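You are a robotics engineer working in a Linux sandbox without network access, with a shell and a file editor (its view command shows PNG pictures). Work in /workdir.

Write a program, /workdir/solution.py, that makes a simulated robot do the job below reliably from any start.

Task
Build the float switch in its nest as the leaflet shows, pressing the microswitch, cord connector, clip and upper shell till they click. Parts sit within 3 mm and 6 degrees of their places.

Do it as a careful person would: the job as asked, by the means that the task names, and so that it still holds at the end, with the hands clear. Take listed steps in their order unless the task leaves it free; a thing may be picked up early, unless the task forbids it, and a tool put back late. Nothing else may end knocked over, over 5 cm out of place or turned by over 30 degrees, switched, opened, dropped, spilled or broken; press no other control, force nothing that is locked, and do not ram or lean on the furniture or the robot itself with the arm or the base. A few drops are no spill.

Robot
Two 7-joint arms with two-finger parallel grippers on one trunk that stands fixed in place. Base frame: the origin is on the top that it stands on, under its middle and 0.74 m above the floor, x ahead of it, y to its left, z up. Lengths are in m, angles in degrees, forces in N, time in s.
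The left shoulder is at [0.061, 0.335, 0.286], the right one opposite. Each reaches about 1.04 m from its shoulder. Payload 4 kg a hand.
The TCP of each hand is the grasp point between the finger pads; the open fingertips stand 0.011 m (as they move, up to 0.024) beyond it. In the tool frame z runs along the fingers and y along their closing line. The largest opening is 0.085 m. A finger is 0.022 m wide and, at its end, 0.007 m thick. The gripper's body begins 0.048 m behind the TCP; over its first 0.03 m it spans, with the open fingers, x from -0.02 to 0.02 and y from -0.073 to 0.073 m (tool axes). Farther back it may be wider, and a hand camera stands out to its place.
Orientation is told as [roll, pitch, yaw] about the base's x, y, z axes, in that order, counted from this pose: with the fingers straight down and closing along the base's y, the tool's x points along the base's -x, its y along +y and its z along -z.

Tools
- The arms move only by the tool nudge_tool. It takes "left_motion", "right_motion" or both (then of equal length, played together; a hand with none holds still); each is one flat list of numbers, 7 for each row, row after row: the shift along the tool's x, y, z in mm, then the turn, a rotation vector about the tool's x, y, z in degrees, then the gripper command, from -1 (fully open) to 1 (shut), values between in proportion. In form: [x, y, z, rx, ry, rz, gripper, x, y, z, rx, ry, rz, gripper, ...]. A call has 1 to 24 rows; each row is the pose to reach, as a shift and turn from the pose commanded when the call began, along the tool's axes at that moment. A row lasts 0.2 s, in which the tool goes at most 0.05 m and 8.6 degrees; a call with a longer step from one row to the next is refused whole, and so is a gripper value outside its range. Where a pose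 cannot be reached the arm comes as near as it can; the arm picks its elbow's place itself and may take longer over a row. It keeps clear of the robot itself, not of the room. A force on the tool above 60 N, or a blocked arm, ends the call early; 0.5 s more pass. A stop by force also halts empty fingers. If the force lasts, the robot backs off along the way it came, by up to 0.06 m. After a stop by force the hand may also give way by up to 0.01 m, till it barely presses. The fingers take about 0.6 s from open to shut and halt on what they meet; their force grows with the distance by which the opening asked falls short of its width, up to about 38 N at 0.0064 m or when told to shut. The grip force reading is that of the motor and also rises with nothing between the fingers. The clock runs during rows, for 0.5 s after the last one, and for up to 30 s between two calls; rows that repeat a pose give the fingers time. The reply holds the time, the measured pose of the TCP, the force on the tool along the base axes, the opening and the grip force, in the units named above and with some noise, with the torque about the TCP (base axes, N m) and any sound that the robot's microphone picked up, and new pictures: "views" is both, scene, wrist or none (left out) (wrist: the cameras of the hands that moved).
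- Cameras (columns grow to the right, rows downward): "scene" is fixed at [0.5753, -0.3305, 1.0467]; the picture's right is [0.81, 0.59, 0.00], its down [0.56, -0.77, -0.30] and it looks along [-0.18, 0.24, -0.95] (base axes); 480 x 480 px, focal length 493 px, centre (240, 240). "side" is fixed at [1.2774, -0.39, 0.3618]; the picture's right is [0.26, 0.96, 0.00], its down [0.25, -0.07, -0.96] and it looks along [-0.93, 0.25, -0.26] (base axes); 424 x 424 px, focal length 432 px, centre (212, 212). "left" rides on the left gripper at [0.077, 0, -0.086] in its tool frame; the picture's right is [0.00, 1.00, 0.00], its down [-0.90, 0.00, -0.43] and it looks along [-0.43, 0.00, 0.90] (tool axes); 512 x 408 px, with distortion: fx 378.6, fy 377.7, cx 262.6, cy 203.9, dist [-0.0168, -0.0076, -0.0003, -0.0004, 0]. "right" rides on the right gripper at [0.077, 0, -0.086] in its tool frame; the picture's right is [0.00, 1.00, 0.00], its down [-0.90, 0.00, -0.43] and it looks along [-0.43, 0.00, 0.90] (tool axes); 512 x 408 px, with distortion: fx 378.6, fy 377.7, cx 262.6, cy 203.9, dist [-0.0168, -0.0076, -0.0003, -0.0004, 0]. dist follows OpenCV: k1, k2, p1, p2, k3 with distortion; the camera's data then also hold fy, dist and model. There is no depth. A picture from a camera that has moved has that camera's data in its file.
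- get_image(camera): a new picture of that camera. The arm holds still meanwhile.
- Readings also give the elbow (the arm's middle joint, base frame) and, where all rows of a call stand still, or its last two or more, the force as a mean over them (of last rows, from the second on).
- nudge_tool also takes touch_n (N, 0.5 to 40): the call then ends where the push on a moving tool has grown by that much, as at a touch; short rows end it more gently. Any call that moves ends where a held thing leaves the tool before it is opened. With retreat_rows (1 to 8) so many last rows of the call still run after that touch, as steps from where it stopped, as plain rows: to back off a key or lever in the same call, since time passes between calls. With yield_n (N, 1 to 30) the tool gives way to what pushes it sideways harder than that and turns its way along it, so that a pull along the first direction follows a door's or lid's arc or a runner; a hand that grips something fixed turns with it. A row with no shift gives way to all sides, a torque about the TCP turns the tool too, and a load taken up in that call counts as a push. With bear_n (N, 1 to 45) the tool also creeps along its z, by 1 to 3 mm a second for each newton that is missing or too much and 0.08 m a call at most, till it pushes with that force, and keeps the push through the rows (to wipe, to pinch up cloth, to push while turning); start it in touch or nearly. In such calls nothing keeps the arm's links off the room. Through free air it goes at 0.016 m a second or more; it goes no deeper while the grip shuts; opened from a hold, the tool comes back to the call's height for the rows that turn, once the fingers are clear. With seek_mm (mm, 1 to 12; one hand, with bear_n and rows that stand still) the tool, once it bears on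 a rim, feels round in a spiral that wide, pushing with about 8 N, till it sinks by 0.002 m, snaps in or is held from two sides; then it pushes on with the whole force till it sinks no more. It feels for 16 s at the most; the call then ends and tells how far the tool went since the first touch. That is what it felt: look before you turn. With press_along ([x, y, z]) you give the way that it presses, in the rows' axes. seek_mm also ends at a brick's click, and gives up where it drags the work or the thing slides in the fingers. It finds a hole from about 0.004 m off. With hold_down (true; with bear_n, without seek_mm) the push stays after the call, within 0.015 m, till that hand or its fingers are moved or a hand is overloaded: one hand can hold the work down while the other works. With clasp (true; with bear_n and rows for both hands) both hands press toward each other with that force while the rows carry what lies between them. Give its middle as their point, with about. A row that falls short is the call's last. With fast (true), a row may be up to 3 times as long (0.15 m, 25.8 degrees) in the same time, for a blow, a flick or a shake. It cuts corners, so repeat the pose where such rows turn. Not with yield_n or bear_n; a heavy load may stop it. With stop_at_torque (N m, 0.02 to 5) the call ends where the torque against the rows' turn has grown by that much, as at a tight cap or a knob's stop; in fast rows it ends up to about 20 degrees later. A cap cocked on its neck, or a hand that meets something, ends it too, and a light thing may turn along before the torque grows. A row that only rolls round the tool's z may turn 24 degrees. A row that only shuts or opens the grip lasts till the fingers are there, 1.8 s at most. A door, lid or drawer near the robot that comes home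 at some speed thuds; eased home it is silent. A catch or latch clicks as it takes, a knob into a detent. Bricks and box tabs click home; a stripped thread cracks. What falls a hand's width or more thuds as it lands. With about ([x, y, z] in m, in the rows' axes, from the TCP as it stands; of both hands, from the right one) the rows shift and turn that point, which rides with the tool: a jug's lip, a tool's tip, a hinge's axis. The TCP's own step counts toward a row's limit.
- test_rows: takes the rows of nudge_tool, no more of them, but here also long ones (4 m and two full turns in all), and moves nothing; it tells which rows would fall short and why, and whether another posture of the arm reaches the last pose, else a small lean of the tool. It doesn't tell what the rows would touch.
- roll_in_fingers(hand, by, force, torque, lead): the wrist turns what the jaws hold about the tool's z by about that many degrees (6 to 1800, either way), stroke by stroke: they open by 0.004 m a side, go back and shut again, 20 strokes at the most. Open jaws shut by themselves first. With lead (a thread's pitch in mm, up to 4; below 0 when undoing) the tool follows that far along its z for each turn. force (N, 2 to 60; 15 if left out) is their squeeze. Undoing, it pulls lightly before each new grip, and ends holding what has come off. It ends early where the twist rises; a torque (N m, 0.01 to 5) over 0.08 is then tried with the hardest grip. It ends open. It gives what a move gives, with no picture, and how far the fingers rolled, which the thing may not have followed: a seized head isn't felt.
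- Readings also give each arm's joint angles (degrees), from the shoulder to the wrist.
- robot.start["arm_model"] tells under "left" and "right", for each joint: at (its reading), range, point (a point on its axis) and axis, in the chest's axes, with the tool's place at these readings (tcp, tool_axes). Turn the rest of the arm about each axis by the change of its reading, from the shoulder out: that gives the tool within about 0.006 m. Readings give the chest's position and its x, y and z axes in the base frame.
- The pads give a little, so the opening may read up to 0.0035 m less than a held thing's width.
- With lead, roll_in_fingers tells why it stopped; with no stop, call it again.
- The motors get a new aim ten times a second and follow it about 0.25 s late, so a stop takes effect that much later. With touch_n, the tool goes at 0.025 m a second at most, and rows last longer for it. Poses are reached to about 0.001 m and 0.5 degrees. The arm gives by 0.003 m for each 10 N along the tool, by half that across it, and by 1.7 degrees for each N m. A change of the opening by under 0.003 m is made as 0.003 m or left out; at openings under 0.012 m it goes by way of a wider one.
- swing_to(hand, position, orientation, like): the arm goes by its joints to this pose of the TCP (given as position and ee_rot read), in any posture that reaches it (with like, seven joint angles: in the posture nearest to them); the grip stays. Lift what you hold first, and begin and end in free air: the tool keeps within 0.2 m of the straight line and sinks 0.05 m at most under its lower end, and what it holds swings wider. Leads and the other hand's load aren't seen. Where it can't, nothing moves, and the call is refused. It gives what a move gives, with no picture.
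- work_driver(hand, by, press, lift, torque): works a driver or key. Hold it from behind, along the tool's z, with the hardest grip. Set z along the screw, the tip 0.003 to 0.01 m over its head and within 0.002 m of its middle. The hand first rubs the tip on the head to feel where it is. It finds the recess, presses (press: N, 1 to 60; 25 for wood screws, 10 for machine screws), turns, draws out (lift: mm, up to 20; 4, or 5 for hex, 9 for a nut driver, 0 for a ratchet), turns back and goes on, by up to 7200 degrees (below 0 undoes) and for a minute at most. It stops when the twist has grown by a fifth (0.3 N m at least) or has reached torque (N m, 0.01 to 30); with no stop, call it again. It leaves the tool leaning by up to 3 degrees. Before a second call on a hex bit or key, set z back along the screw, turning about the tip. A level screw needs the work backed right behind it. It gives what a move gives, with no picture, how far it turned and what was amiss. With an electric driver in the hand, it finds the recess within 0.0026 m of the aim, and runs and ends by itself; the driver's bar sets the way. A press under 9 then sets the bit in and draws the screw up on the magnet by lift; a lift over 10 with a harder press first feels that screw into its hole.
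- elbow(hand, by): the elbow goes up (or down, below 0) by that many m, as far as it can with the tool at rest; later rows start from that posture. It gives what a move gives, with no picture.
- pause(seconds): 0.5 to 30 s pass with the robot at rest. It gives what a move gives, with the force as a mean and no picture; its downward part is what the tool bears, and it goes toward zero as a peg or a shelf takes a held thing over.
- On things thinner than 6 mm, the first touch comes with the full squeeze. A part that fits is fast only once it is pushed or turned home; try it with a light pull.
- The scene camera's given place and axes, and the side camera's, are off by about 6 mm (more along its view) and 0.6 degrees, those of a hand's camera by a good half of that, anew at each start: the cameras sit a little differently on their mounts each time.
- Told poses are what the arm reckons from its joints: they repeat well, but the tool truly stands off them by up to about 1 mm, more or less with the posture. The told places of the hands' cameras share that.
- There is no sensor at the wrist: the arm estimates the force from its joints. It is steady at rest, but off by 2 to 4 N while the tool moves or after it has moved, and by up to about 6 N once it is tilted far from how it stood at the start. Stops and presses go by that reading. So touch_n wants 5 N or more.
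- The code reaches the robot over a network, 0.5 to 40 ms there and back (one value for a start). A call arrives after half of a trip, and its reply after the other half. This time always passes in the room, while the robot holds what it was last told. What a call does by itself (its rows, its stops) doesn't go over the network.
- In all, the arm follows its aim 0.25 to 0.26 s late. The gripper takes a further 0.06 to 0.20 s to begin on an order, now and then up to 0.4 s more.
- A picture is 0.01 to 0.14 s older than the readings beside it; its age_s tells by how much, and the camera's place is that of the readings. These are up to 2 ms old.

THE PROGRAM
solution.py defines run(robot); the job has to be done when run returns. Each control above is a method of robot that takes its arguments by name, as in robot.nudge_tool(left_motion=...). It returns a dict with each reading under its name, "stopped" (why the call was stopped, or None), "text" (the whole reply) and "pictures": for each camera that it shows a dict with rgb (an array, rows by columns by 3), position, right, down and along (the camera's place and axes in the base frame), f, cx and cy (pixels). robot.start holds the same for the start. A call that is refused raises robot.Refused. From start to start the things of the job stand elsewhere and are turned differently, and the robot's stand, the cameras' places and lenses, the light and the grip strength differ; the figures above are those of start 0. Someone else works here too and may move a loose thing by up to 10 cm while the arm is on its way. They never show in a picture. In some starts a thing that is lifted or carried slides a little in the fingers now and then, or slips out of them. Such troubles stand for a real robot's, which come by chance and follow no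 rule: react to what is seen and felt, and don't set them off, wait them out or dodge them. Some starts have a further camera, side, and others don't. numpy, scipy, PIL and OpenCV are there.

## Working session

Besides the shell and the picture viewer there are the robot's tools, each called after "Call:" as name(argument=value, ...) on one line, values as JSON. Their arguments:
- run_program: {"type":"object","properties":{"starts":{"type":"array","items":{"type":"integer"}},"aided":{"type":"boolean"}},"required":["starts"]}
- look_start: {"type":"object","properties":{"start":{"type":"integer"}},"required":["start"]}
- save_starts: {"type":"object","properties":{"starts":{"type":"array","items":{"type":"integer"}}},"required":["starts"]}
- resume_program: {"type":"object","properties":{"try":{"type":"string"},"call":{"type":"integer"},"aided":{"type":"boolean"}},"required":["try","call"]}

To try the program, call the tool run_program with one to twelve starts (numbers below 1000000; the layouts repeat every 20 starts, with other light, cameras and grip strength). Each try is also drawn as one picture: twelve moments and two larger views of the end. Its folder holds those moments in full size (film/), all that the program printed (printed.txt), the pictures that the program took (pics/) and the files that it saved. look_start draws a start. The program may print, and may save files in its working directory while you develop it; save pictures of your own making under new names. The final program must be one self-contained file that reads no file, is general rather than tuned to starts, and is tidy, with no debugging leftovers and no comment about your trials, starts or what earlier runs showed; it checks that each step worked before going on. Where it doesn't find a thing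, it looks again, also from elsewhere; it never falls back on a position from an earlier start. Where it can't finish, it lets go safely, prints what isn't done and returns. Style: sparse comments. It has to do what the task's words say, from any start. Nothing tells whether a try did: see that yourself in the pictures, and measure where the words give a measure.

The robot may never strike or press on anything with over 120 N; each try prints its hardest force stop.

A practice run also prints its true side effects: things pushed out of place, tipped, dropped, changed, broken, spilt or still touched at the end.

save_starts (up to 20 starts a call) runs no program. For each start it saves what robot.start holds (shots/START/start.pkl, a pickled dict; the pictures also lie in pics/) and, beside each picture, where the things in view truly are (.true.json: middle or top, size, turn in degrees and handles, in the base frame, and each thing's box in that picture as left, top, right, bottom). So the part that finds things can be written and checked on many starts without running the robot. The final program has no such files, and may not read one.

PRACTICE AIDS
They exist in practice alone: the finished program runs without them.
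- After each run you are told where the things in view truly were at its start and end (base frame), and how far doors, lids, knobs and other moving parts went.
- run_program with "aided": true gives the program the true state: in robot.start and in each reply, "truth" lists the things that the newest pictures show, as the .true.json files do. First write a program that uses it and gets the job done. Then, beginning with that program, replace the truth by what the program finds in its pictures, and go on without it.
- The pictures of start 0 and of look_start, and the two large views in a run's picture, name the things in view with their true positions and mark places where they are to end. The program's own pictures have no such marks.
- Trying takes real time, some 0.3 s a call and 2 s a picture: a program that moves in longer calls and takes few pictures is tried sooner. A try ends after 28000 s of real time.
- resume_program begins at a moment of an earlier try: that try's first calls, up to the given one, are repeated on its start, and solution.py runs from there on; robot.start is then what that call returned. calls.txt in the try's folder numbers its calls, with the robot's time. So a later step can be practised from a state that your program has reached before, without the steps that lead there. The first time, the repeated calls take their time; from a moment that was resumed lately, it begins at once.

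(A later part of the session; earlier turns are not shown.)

Call:
run_program(starts=[139,140,141,142,143,144,145,146,147,148,149,150])

```text
start 139: the program ran to its end; ended at 470 s after 282 calls; force stops 0; side effects: none; picture: runs/056_start139/film.png
truly, at the start (base frame, m): lower shell middle [0.384, -0.19, 0.009], turned -65.0 degrees; ball cage middle [0.294, -0.211, 0.008], turned -40.0 degrees; striker middle [0.474, -0.254, 0.01], turned -18.0 degrees; steel ball middle [0.57, 0.015, 0.01], turned -27.0 degrees; microswitch middle [0.554, 0.079, 0.005], turned -58.0 degrees; cord connector middle [0.608, -0.203, 0.008], turned 94.0 degrees; cage clip middle [0.23, -0.009, 0.008], turned 26.0 degrees; upper shell middle [0.662, -0.059, 0.014], turned 115.0 degrees; leaflet middle [0.558, 0.25, 0.133], turned 11.0 degrees
truly, at the end (base frame, m): lower shell middle [0.502, -0.1, 0.017], turned 0.0 degrees; ball cage middle [0.484, -0.1, 0.02], turned 1.0 degrees; striker middle [0.506, -0.1, 0.025], turned 1.0 degrees; steel ball middle [0.481, -0.1, 0.024], turned -66.0 degrees; microswitch middle [0.524, -0.1, 0.023], turned 0.0 degrees; cord connector middle [0.56, -0.1, 0.022], turned -1.0 degrees; cage clip middle [0.484, -0.1, 0.032], turned 1.0 degrees; upper shell middle [0.502, -0.1, 0.032], turned 1.0 degrees
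Trouble: the cord connector is not as it was seen
The float switch is built.
END sim time 470.2 calls 282 real 422

start 140: the program ran to its end; ended at 425 s after 264 calls; force stops 0; side effects: none; picture: runs/056_start140/film.png
truly, at the start (base frame, m): lower shell middle [0.15, 0.067, 0.009], turned -81.0 degrees; ball cage middle [0.26, -0.038, 0.008], turned 13.0 degrees; striker middle [0.405, -0.215, 0.01], turned -114.0 degrees; steel ball middle [0.501, -0.2, 0.01], turned -26.0 degrees; microswitch middle [0.28, -0.171, 0.005], turned 154.0 degrees; cord connector middle [0.424, 0.046, 0.008], turned -91.0 degrees; cage clip middle [0.721, -0.03, 0.008], turned 28.0 degrees; upper shell middle [0.514, -0.35, 0.014], turned -64.0 degrees; leaflet middle [0.433, 0.254, 0.133], turned -5.0 degrees
truly, at the end (base frame, m): lower shell middle [0.452, -0.1, 0.017], turned 0.0 degrees; ball cage middle [0.434, -0.101, 0.02], turned 0.0 degrees; striker middle [0.456, -0.101, 0.025], turned -1.0 degrees; steel ball middle [0.432, -0.1, 0.024], turned -27.0 degrees; microswitch middle [0.474, -0.1, 0.023], turned 0.0 degrees; cord connector middle [0.51, -0.1, 0.022], turned 0.0 degrees; cage clip middle [0.434, -0.101, 0.032], turned 0.0 degrees; upper shell middle [0.452, -0.1, 0.032], turned 0.0 degrees
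Trouble: the striker is not as it was seen
The float switch is built.
END sim time 425.1 calls 264 real 388

start 141: the program ran to its end; ended at 390 s after 257 calls; force stops 0; side effects: none; picture: runs/056_start141/film.png
truly, at the start (base frame, m): lower shell middle [0.41, 0.081, 0.009], turned 147.0 degrees; ball cage middle [0.294, -0.182, 0.008], turned 87.0 degrees; striker middle [0.281, -0.077, 0.01], turned 38.0 degrees; steel ball middle [0.616, -0.081, 0.01], turned -126.0 degrees; microswitch middle [0.184, -0.176, 0.005], turned 151.0 degrees; cord connector middle [0.528, 0.001, 0.008], turned -111.0 degrees; cage clip middle [0.734, -0.087, 0.008], turned 59.0 degrees; upper shell middle [0.399, -0.247, 0.014], turned 166.0 degrees; leaflet middle [0.417, 0.258, 0.133], turned 3.0 degrees
truly, at the end (base frame, m): lower shell middle [0.452, -0.1, 0.017], turned 0.0 degrees; ball cage middle [0.435, -0.1, 0.02], turned 1.0 degrees; striker middle [0.456, -0.1, 0.025], turned 1.0 degrees; steel ball middle [0.431, -0.101, 0.024], turned -127.0 degrees; microswitch middle [0.474, -0.1, 0.023], turned 0.0 degrees; cord connector middle [0.51, -0.1, 0.022], turned 0.0 degrees; cage clip middle [0.435, -0.1, 0.032], turned 1.0 degrees; upper shell middle [0.452, -0.1, 0.032], turned 0.0 degrees
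Trouble: the microswitch is not as it was seen
Trouble: no hand can get at the microswitch
The float switch is built.
END sim time 389.6 calls 257 real 380

start 142: the program ran to its end; ended at 340 s after 241 calls; force stops 0; side effects: none; picture: runs/056_start142/film.png
truly, at the start (base frame, m): lower shell middle [0.35, -0.112, 0.009], turned -92.0 degrees; ball cage middle [0.387, 0.142, 0.008], turned -87.0 degrees; striker middle [0.209, 0.006, 0.01], turned -44.0 degrees; steel ball middle [0.564, 0.045, 0.01], turned -83.0 degrees; microswitch middle [0.273, -0.054, 0.005], turned 0.0 degrees; cord connector middle [0.524, 0.041, 0.008], turned -58.0 degrees; cage clip middle [0.723, 0.064, 0.008], turned -30.0 degrees; upper shell middle [0.7, -0.053, 0.014], turned 21.0 degrees; leaflet middle [0.498, 0.31, 0.133], turned -5.0 degrees
truly, at the end (base frame, m): lower shell middle [0.502, -0.05, 0.017], turned 0.0 degrees; ball cage middle [0.485, -0.05, 0.02], turned 0.0 degrees; striker middle [0.507, -0.05, 0.025], turned 0.0 degrees; steel ball middle [0.481, -0.05, 0.024], turned -83.0 degrees; microswitch middle [0.524, -0.05, 0.023], turned 0.0 degrees; cord connector middle [0.56, -0.05, 0.022], turned 0.0 degrees; cage clip middle [0.485, -0.05, 0.032], turned 0.0 degrees; upper shell middle [0.502, -0.05, 0.032], turned 0.0 degrees
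The float switch is built.
END sim time 339.9 calls 241 real 322

start 143: the program ran to its end; ended at 407 s after 268 calls; force stops 0; side effects: none; picture: runs/056_start143/film.png
truly, at the start (base frame, m): lower shell middle [0.366, -0.175, 0.009], turned -130.0 degrees; ball cage middle [0.321, -0.013, 0.008], turned -74.0 degrees; striker middle [0.319, 0.103, 0.01], turned -34.0 degrees; steel ball middle [0.739, 0.13, 0.01], turned -36.0 degrees; microswitch middle [0.38, -0.06, 0.005], turned 35.0 degrees; cord connector middle [0.524, -0.183, 0.008], turned 55.0 degrees; cage clip middle [0.537, 0.112, 0.008], turned 80.0 degrees; upper shell middle [0.639, 0.064, 0.014], turned 91.0 degrees; leaflet middle [0.592, 0.299, 0.133], turned -4.0 degrees
truly, at the end (base frame, m): lower shell middle [0.502, -0.05, 0.017], turned 0.0 degrees; ball cage middle [0.484, -0.05, 0.02], turned 0.0 degrees; striker middle [0.507, -0.05, 0.025], turned 0.0 degrees; steel ball middle [0.481, -0.05, 0.024], turned 4.0 degrees; microswitch middle [0.524, -0.05, 0.023], turned 0.0 degrees; cord connector middle [0.56, -0.05, 0.022], turned 0.0 degrees; cage clip middle [0.484, -0.05, 0.032], turned 0.0 degrees; upper shell middle [0.502, -0.05, 0.032], turned 0.0 degrees
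Trouble: the ball cage is not as it was seen
The float switch is built.
END sim time 407.0 calls 268 real 380

start 144: the program ran to its end; ended at 369 s after 247 calls; force stops 0; side effects: none; picture: runs/056_start144/film.png
truly, at the start (base frame, m): lower shell middle [0.324, -0.122, 0.009], turned -131.0 degrees; ball cage middle [0.33, 0.086, 0.008], turned 59.0 degrees; striker middle [0.371, -0.033, 0.01], turned -122.0 degrees; steel ball middle [0.641, -0.205, 0.01], turned -66.0 degrees; microswitch middle [0.496, -0.166, 0.005], turned 162.0 degrees; cord connector middle [0.553, -0.14, 0.008], turned 41.0 degrees; cage clip middle [0.668, 0.073, 0.008], turned 80.0 degrees; upper shell middle [0.414, 0.084, 0.014], turned -93.0 degrees; leaflet middle [0.404, 0.276, 0.133], turned -6.0 degrees
truly, at the end (base frame, m): lower shell middle [0.502, -0.05, 0.017], turned 0.0 degrees; ball cage middle [0.485, -0.049, 0.02], turned 0.0 degrees; striker middle [0.506, -0.049, 0.025], turned 0.0 degrees; steel ball middle [0.482, -0.049, 0.024], turned -20.0 degrees; microswitch middle [0.524, -0.05, 0.023], turned 0.0 degrees; cord connector middle [0.56, -0.05, 0.022], turned 0.0 degrees; cage clip middle [0.485, -0.049, 0.032], turned 0.0 degrees; upper shell middle [0.502, -0.05, 0.032], turned 0.0 degrees
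The float switch is built.
END sim time 369.0 calls 247 real 352

start 145: the program ran to its end; ended at 550 s after 317 calls; force stops 0; side effects: none; picture: runs/056_start145/film.png
truly, at the start (base frame, m): lower shell middle [0.007, -0.187, 0.009], turned 12.0 degrees; ball cage middle [0.406, -0.355, 0.008], turned 54.0 degrees; striker middle [0.128, -0.214, 0.01], turned 89.0 degrees; steel ball middle [0.228, -0.368, 0.01], turned -153.0 degrees; microswitch middle [0.268, -0.091, 0.005], turned -126.0 degrees; cord connector middle [0.501, -0.311, 0.008], turned 19.0 degrees; cage clip middle [0.365, -0.154, 0.008], turned 108.0 degrees; upper shell middle [0.296, -0.534, 0.014], turned 110.0 degrees; leaflet middle [0.544, -0.04, 0.133], turned -53.0 degrees
truly, at the end (base frame, m): lower shell middle [0.284, -0.284, 0.017], turned -45.0 degrees; ball cage middle [0.272, -0.272, 0.02], turned -45.0 degrees; striker middle [0.288, -0.287, 0.025], turned -43.0 degrees; steel ball middle [0.27, -0.269, 0.024], turned 116.0 degrees; microswitch middle [0.3, -0.3, 0.023], turned -45.0 degrees; cord connector middle [0.325, -0.325, 0.022], turned -44.0 degrees; cage clip middle [0.272, -0.272, 0.032], turned 135.0 degrees; upper shell middle [0.284, -0.284, 0.032], turned -45.0 degrees
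The float switch is built.
END sim time 550.0 calls 317 real 469

start 146: the program ran to its end; ended at 416 s after 257 calls; force stops 0; side effects: none; picture: runs/056_start146/film.png
truly, at the start (base frame, m): lower shell middle [0.236, 0.009, 0.009], turned -178.0 degrees; ball cage middle [0.338, -0.026, 0.008], turned -172.0 degrees; striker middle [0.258, -0.158, 0.01], turned -166.0 degrees; steel ball middle [0.606, 0.062, 0.01], turned -115.0 degrees; microswitch middle [0.328, 0.138, 0.005], turned 106.0 degrees; cord connector middle [0.605, -0.143, 0.008], turned -151.0 degrees; cage clip middle [0.399, -0.219, 0.008], turned 163.0 degrees; upper shell middle [0.809, -0.122, 0.014], turned -49.0 degrees; leaflet middle [0.594, 0.275, 0.133], turned 19.0 degrees
truly, at the end (base frame, m): lower shell middle [0.502, -0.05, 0.017], turned 0.0 degrees; ball cage middle [0.484, -0.049, 0.02], turned 0.0 degrees; striker middle [0.507, -0.049, 0.025], turned 0.0 degrees; steel ball middle [0.481, -0.049, 0.024], turned -115.0 degrees; microswitch middle [0.524, -0.05, 0.023], turned 0.0 degrees; cord connector middle [0.56, -0.05, 0.022], turned -1.0 degrees; cage clip middle [0.484, -0.049, 0.032], turned -180.0 degrees; upper shell middle [0.502, -0.05, 0.032], turned 0.0 degrees
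The float switch is built.
END sim time 416.0 calls 257 real 384

start 147: the program ran to its end; ended at 407 s after 260 calls; force stops 0; side effects: none; picture: runs/056_start147/film.png
truly, at the start (base frame, m): lower shell middle [0.163, 0.049, 0.009], turned 22.0 degrees; ball cage middle [0.17, -0.044, 0.008], turned 35.0 degrees; striker middle [0.189, -0.11, 0.01], turned 60.0 degrees; steel ball middle [0.422, 0.036, 0.01], turned 54.0 degrees; microswitch middle [0.099, 0.134, 0.005], turned -166.0 degrees; cord connector middle [0.385, -0.237, 0.008], turned -70.0 degrees; cage clip middle [0.121, -0.172, 0.008], turned 24.0 degrees; upper shell middle [0.435, -0.084, 0.014], turned -114.0 degrees; leaflet middle [0.639, -0.073, 0.133], turned -87.0 degrees
truly, at the end (base frame, m): lower shell middle [0.3, -0.052, 0.017], turned -90.0 degrees; ball cage middle [0.301, -0.035, 0.02], turned -90.0 degrees; striker middle [0.301, -0.057, 0.025], turned -90.0 degrees; steel ball middle [0.301, -0.032, 0.024], turned 43.0 degrees; microswitch middle [0.3, -0.075, 0.023], turned -91.0 degrees; cord connector middle [0.3, -0.11, 0.022], turned -90.0 degrees; cage clip middle [0.301, -0.035, 0.032], turned 90.0 degrees; upper shell middle [0.3, -0.052, 0.032], turned -90.0 degrees
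The float switch is built.
END sim time 407.1 calls 260 real 380

start 148: the program ran to its end; ended at 404 s after 250 calls; force stops 0; side effects: none; picture: runs/056_start148/film.png
truly, at the start (base frame, m): lower shell middle [0.147, -0.121, 0.009], turned -99.0 degrees; ball cage middle [0.419, 0.028, 0.008], turned 77.0 degrees; striker middle [0.272, -0.134, 0.01], turned 108.0 degrees; steel ball middle [0.472, -0.055, 0.01], turned -112.0 degrees; microswitch middle [0.081, -0.164, 0.005], turned -112.0 degrees; cord connector middle [0.31, 0.033, 0.008], turned 69.0 degrees; cage clip middle [0.508, 0.067, 0.008], turned 62.0 degrees; upper shell middle [0.406, -0.206, 0.014], turned -16.0 degrees; leaflet middle [0.42, 0.278, 0.133], turned 11.0 degrees
truly, at the end (base frame, m): lower shell middle [0.302, -0.05, 0.017], turned 0.0 degrees; ball cage middle [0.284, -0.051, 0.02], turned 0.0 degrees; striker middle [0.306, -0.05, 0.025], turned 0.0 degrees; steel ball middle [0.281, -0.05, 0.024], turned -72.0 degrees; microswitch middle [0.324, -0.05, 0.023], turned 0.0 degrees; cord connector middle [0.36, -0.05, 0.022], turned 0.0 degrees; cage clip middle [0.284, -0.051, 0.032], turned 0.0 degrees; upper shell middle [0.302, -0.05, 0.032], turned 0.0 degrees
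Trouble: the upper shell is not as it was seen
The float switch is built.
END sim time 403.8 calls 250 real 367

start 149: the program ran to its end; ended at 432 s after 267 calls; force stops 0; side effects: none; picture: runs/056_start149/film.png
truly, at the start (base frame, m): lower shell middle [0.504, -0.241, 0.009], turned 126.0 degrees; ball cage middle [0.555, 0.078, 0.008], turned -6.0 degrees; striker middle [0.375, -0.085, 0.01], turned -69.0 degrees; steel ball middle [0.677, 0.06, 0.01], turned 129.0 degrees; microswitch middle [0.31, -0.132, 0.005], turned 109.0 degrees; cord connector middle [0.44, 0.091, 0.008], turned -137.0 degrees; cage clip middle [0.348, 0.07, 0.008], turned -179.0 degrees; upper shell middle [0.745, -0.131, 0.014], turned -144.0 degrees; leaflet middle [0.419, 0.281, 0.133], turned -3.0 degrees
truly, at the end (base frame, m): lower shell middle [0.502, -0.05, 0.017], turned 0.0 degrees; ball cage middle [0.484, -0.05, 0.02], turned 0.0 degrees; striker middle [0.506, -0.05, 0.025], turned 1.0 degrees; steel ball middle [0.481, -0.05, 0.024], turned 109.0 degrees; microswitch middle [0.524, -0.05, 0.023], turned 0.0 degrees; cord connector middle [0.56, -0.05, 0.022], turned 0.0 degrees; cage clip middle [0.484, -0.05, 0.032], turned -180.0 degrees; upper shell middle [0.502, -0.05, 0.032], turned 1.0 degrees
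Trouble: the lower shell is not as it was seen
The float switch is built.
END sim time 432.1 calls 267 real 396

start 150: the program ran to its end; ended at 407 s after 272 calls; force stops 0; side effects: none; picture: runs/056_start150/film.png
truly, at the start (base frame, m): lower shell middle [0.419, -0.272, 0.009], turned 52.0 degrees; ball cage middle [0.341, -0.119, 0.008], turned -131.0 degrees; striker middle [0.573, -0.243, 0.01], turned -49.0 degrees; steel ball middle [0.362, -0.034, 0.01], turned 143.0 degrees; microswitch middle [0.347, 0.017, 0.005], turned -108.0 degrees; cord connector middle [0.508, 0.103, 0.008], turned -127.0 degrees; cage clip middle [0.571, 0.132, 0.008], turned -149.0 degrees; upper shell middle [0.646, 0.026, 0.014], turned -164.0 degrees; leaflet middle [0.495, 0.281, 0.133], turned 2.0 degrees
truly, at the end (base frame, m): lower shell middle [0.452, -0.05, 0.017], turned -1.0 degrees; ball cage middle [0.435, -0.05, 0.02], turned -1.0 degrees; striker middle [0.457, -0.05, 0.025], turned -1.0 degrees; steel ball middle [0.432, -0.05, 0.024], turned 123.0 degrees; microswitch middle [0.474, -0.05, 0.023], turned 0.0 degrees; cord connector middle [0.51, -0.051, 0.022], turned -2.0 degrees; cage clip middle [0.435, -0.05, 0.032], turned 179.0 degrees; upper shell middle [0.452, -0.05, 0.032], turned -1.0 degrees
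Trouble: the cord connector is not as it was seen
The float switch is built.
END sim time 407.2 calls 272 real 373
```

```bash
cd /workdir && python3 tools/rep.py 56 56; for d in runs/056*; do awk '/===== clip/{f=1} /===== upper/{f=0} f' $d/notes.txt | grep -E "^ *(down|built)" | tr '\n' ' ' | cut -c1-200; echo; done
```

```text
## 056_start139 DONE snaps 4 ['END sim time 470.2 calls 282 real 422']
    cord connector : TROUBLE Trouble('the cord connector is not as it was seen') 136.1 87
    cord connector : SLID (-0.1 -0.0 -0.8 | -0.0 -0.0 -0.0) kept 0.522 free 0.835 px 1.724
    cord connector : down (0.3 0.3 2.3 | 0.1 0.1 -0.2) [ 1.4 -0.7  3.2] proud 2.385
    ball cage : grasp (-8, 0) False left width 0.027 lie 0.0
    ball cage : set down at (302.0 -140.0 0.0 | 0.0 0.0 -0.0)
    ball cage : astray ball cage score 20.158 share 0.725 [ 301.7 -140.6    8.3] yaw -0.311 lean 0.038
    upper shell : SLID (0.3 0.2 1.5 | 0.0 -3.6 0.3) kept 0.62 free 0.951 px 1.694
    upper shell : down (0.5 0.1 5.3 | 0.1 -3.5 0.6) [ 0.1  0.4 -1.1] proud 8.278
    upper shell : down (0.9 0.1 2.0 | 0.1 -0.3 -0.0) [0.2 0.  4.2] proud 2.35
## 056_start140 DONE snaps 4 ['END sim time 425.1 calls 264 real 388']
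    striker : TROUBLE Trouble('the striker is not as it was seen') 209.8 136
    steel ball : SLID (-1.3 0.1 -1.4 | -0.0 -0.0 0.0) kept 0.319 free 0.429 px 1.268
    steel ball : SLID (1.3 -0.0 1.3 | 0.0 0.0 -0.0) kept 0.322 free 0.485 px 1.3
    steel ball : down (1.6 0.0 8.8 | 0.0 0.1 -0.1) [ 0.3 -2.7 -2.2] proud 8.786
    clip : grasp (-8, 0) False right width 0.033 lie 0.0
    clip : set down at (638.0 -47.2 0.0 | 0.0 0.0 -0.2)
    clip : astray clip score 17.88 share 0.698 [637.6 -47.    7.8] yaw -179.996 lean 0.013
    upper shell : down (0.5 0.3 2.3 | -0.1 -0.2 0.1) [ 2.2 -2.1  3.9] proud 2.465
## 056_start141 DONE snaps 4 ['END sim time 389.6 calls 257 real 380']
    microswitch : TROUBLE Trouble('the microswitch is not as it was seen') 67.1 45
    microswitch : TROUBLE Trouble('no hand can get at the microswitch') 69.2 48
    microswitch : astray microswitch score 13.558 share 0.749 [ 257.  -145.     4.8] yaw 154.814 lean 179.866
    ball cage : SLID (0.1 0.0 -2.0 | 0.1 -0.3 -0.0) kept 0.392 free 0.636 px 4.219
    upper shell : SLID (0.1 -0.2 -0.3 | 0.0 -1.2 -0.4) kept 0.595 free 0.817 px 1.279
## 056_start142 DONE snaps 4 ['END sim time 339.9 calls 241 real 322']
    lower shell : SLID (0.5 0.1 -1.0 | 0.0 1.8 0.5) kept 0.378 free 0.692 px 2.842
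    clip : SLID (-0.2 0.0 -3.3 | 0.0 -0.4 -0.1) kept 0.336 free 0.652 px 6.881
    upper shell : down (0.7 0.1 2.1 | -0.1 -0.2 0.0) [-1.6 -0.8  6.4] proud 2.307
## 056_start143 DONE snaps 4 ['END sim time 407.0 calls 268 real 380']
    ball cage : TROUBLE Trouble('the ball cage is not as it was seen') 173.5 118
    upper shell : SLID (0.2 -0.3 1.3 | 0.1 -3.1 -0.8) kept 0.616 free 0.932 px 1.365
    upper shell : down (0.9 -0.6 6.2 | 0.1 -3.6 -0.4) [-2.5  2.4 10.8] proud 9.175
## 056_start144 DONE snaps 4 ['END sim time 369.0 calls 247 real 352']
## 056_start145 DONE snaps 4 ['END sim time 550.0 calls 317 real 469']
    ball cage : grasp (0, 0) False right width 0.027 lie 0.0
    ball cage : set down at (422.0 -252.0 0.0 | 0.0 0.0 -45.0)
    ball cage : astray ball cage score 15.408 share 0.565 [ 422.7 -252.3    7.3] yaw -45.432 lean 0.01
    steel ball : grasp (-8, 0) False left width 0.019 lie 0.0
    steel ball : set down at (182.0 -204.0 -0.0 | 0.0 0.0 -45.1)
    steel ball : astray steel ball score 5.18 share 0.482 [ 182.5 -203.6    9.4] yaw -4.021 lean 0.002
    upper shell : grasp (0, 0) False right width 0.057 lie 0.0
    upper shell : set down at (446.3 -228.3 0.0 | 0.0 0.0 -45.1)
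    upper shell : astray upper shell score 17.52 share 0.829 [ 446.8 -228.2   14.5] yaw -45.651 lean 0.022
    upper shell : down (0.2 -0.1 2.4 | -0.0 0.0 -0.1) [-2.4  0.4  4. ] proud 2.447
## 056_start146 DONE snaps 4 ['END sim time 416.0 calls 257 real 384']
    upper shell : grasp (-16, 6) False right width 0.057 lie 0.0
    upper shell : set down at (686.4 -25.3 0.0 | 0.0 0.0 0.1)
    upper shell : astray upper shell score 18.844 share 0.889 [686.8 -25.3  13.3] yaw -0.112 lean 0.028
## 056_start147 DONE snaps 4 ['END sim time 407.1 calls 260 real 380']
    lower shell : grasp (8, 0) False left width 0.052 lie 0.0
    lower shell : set down at (278.0 113.5 0.0 | 0.0 0.0 -90.2)
    lower shell : astray lower shell score 31.881 share 0.805 [278.3 114.2   8.1] yaw -90.272 lean 0.047
    microswitch : SLID (-1.2 -0.0 1.5 | -0.0 -1.0 -0.0) kept 0.524 free 0.755 px 1.256
    microswitch : down (-1.4 0.2 3.3 | 0.1 -0.9 -0.1) [ 0.4 -1.5  5.5] proud 3.53
    microswitch : down (-0.6 0.0 3.4 | -0.1 0.1 -0.1) [ 0.8 -0.4  1.3] proud 3.441
## 056_start148 DONE snaps 4 ['END sim time 403.8 calls 250 real 367']
    lower shell : SLID (0.9 -0.3 -1.5 | -0.2 3.3 -0.8) kept 0.33 free 0.662 px 5.724
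    microswitch : SLID (0.3 0.0 -1.9 | -0.0 -2.2 -0.1) kept 0.155 free 0.746 px 3.637
    cord connector : down (0.9 -0.0 2.5 | 0.2 -0.0 0.2) [0.2 0.9 1.5] proud 2.585
    upper shell : TROUBLE Trouble('the upper shell is not as it was seen') 346.1 216
    upper shell : down (0.5 -0.6 2.1 | -0.0 -0.2 -0.1) [-2.   2.8  5.3] proud 2.351
## 056_start149 DONE snaps 4 ['END sim time 432.1 calls 267 real 396']
    lower shell : TROUBLE Trouble('the lower shell is not as it was seen') 30.4 22
    upper shell : grasp (8, 0) False right width 0.057 lie 0.0
    upper shell : set down at (686.4 -31.4 0.0 | 0.0 0.0 -0.1)
    upper shell : astray upper shell score 19.176 share 0.9 [686.6 -31.5  13.6] yaw -0.579 lean 0.023
## 056_start150 DONE snaps 4 ['END sim time 407.2 calls 272 real 373']
    cord connector : TROUBLE Trouble('the cord connector is not as it was seen') 111.2 78
    steel ball : SLID (-3.3 0.0 0.6 | -0.0 -0.0 -0.0) kept 0.18 free 0.329 px 9.021
    steel ball : SLID (1.1 0.0 0.1 | -0.0 -0.0 0.0) kept 0.255 free 0.415 px 2.404
down (0.2 0.0 1.7 | -0.2 -0.1 -0.1) [ 1.5 -1.   0.9] proud 1.731 built clip (0.7 0.1 1.7 | -0.2 -0.3 -0.0) 0.787  

down (0.3 -0.1 1.7 | -0.0 0.0 0.1) [ 1.6 -0.6 -0.6] proud 1.747 built clip (0.6 -0.1 1.3 | 0.2 -0.5 -0.1) 0.673  

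down (0.2 -0.0 1.3 | -0.0 -0.2 0.2) [-0.5  0.6  1.3] proud 1.404 built clip (0.7 -0.1 1.4 | 0.1 -0.7 0.1) 0.682  

down (-0.0 -0.3 1.5 | -0.1 -0.2 -0.1) [0.  1.8 1.8] proud 1.6 built clip (0.5 -0.3 1.3 | -0.2 -0.5 -0.1) 0.586  

down (-0.0 0.0 1.6 | 0.1 -0.1 0.0) [2.1 0.9 2.2] proud 1.672 built clip (0.9 -0.2 1.7 | 0.0 -0.8 -0.1) 0.741  

down (-0.0 0.0 1.2 | -0.0 -0.1 0.1) [ 0.4 -1.3 -0.7] proud 1.242 built clip (-0.0 0.1 1.4 | 0.1 0.2 0.2) 0.82  

down (0.1 -0.0 1.8 | 0.0 0.0 -0.1) [ 0.1 -0.3 -0.2] proud 1.836 built clip (0.3 0.2 1.3 | 0.1 -0.6 -0.3) 0.734  

down (-0.1 -0.3 1.5 | 0.1 -0.2 0.1) [0.1 0.3 1.1] proud 1.548 built clip (0.3 -0.6 1.3 | -0.0 -0.3 0.1) 0.821  

down (-0.8 0.0 1.3 | -0.1 -0.0 -0.2) [-0.8  2.8  0.4] proud 1.359 built clip (-1.1 0.1 1.6 | 0.0 0.3 -0.3) 0.815  

down (-0.1 0.1 1.3 | 0.1 -0.1 0.3) [0.  0.4 0.4] proud 1.358 built clip (0.4 0.2 1.5 | -0.1 -0.6 -0.2) 0.825  

down (0.1 -0.3 1.5 | 0.1 -0.1 -0.1) [0.4 0.  0.6] proud 1.594 built clip (-0.2 -0.2 1.8 | 0.1 0.2 0.0) 0.763  

down (-0.1 0.1 1.7 | -0.1 0.3 0.2) [ 0.5 -0.5  1.8] proud 1.839 built clip (0.7 -0.0 1.8 | -0.1 -0.8 0.2) 0.656  
```

```bash
cd /workdir && awk '/===== microswitch/{f=1} /===== cord/{f=0} f' runs/056_start141/notes.txt | cut -c1-170 | head -50
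```

```text
===== microswitch 57.7 37
recognise microswitch 0.842 (184.1 -174.5 0.1 | -0.0 -0.0 151.0) colour 1.034
grasp (0, 0) True left width 0.028 lie None
track (183.7 -174.8 0.0 | -0.0 -0.0 151.1) 0.832
track (184.7 -176.7 0.0 | -0.0 -0.0 151.3) 0.017
TROUBLE Trouble('the microswitch is not as it was seen') 67.1 45
===== microswitch 67.1 45
recognise microswitch 0.537 (304.2 -193.0 -0.0 | -0.0 -0.0 -179.5) colour 1.891
TROUBLE Trouble('no hand can get at the microswitch') 69.2 48
===== microswitch 69.2 48
guesses microswitch [5.51, 5.18, 4.18, 4.11, 4.1, 3.99, 3.96, 3.95]
astray microswitch score 13.558 share 0.749 [ 257.  -145.     4.8] yaw 154.814 lean 179.866 
print [0, 0, 0.33077310395259685, 0.3642003542532234]
astray took 4.566 views 50 52
recognise ball cage 0.789 (294.4 -180.7 0.1 | -0.0 0.0 87.3) colour 0.406
grasp (0, 0) True left width 0.028 lie None
track (258.0 -145.4 -0.3 | -0.0 -0.1 154.7) 0.812
track (257.7 -145.3 -0.2 | -0.0 -0.2 154.9) 0.808
gripped (257.6 -145.5 -0.2 | 0.0 -0.6 154.9) 0.858 width 0.028 in hand (0.2 -0.1 -0.0 | -0.1 -0.5 -0.0)
in hand (0.2 0.0 -0.2 | 0.0 0.0 -0.0) kept 0.859 free 0.856 px 0.096 0.028
in hand (0.1 0.0 -0.3 | 0.0 0.1 0.0) kept 0.82 free 0.819 px 0.114 0.028
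nest moved (0.0 0.1 0.1 | 0.0 0.0 0.0) 0.97 / lower shell (0.3 0.2 0.1 | -0.0 0.0 -0.2) 0.82
hover error (-0.1 -0.0 41.9 | 0.1 -0.0 0.2)
in hand (-0.1 0.0 0.2 | 0.0 -0.1 0.0) kept 0.808 free 0.806 px 0.089 0.028
nest moved (-0.0 0.1 -0.1 | 0.0 -0.0 0.0) 0.94 / lower shell (0.3 0.2 0.1 | 0.0 0.0 -0.3) 0.77
hover error (-0.4 -0.2 10.0 | 0.1 -0.0 0.3)
in hand (-0.2 0.0 0.3 | -0.0 -0.2 0.1) kept 0.776 free 0.794 px 0.13 0.028
down (0.3 -0.4 1.3 | 0.0 -0.1 0.3) [-1.7  0.4  4.4] proud 1.36
nest moved (-0.0 -0.1 -0.1 | 0.0 -0.0 0.0) 0.94 / lower shell (0.1 0.3 0.1 | -0.0 -0.0 -0.2) 0.81
built microswitch (-0.3 -0.3 1.7 | 0.2 1.3 -0.2) 0.672 
press touch (-0.1 -0.1 -1.0 | 0.3 -0.3 -0.0) [-1.4 -0.9  8.4]
push 0.01 [-1.5 -0.5 16.2] (0.3 0.1 -0.9 | 0.5 -0.6 -0.1)
push 0.013 [-2.   0.  20.3] (0.6 -0.0 -0.7 | 0.6 -0.7 -0.1)
push 0.016 [-2.7 -0.5 25. ] (0.7 -0.1 -0.7 | 0.8 -0.9 -0.0)
push 0.019 [-1.2 -0.8 28.1] (0.9 -0.1 -0.6 | 1.0 -1.1 -0.1)
push 0.022 [-2.1  0.  31.3] (0.9 -0.1 -0.5 | 1.0 -1.2 -0.1)
   [nudge_tool t=130.8] heard: snap
push 0.025 [ 0.1 -0.6 35.3] (0.6 0.2 0.3 | 1.2 -1.3 -0.1)
```

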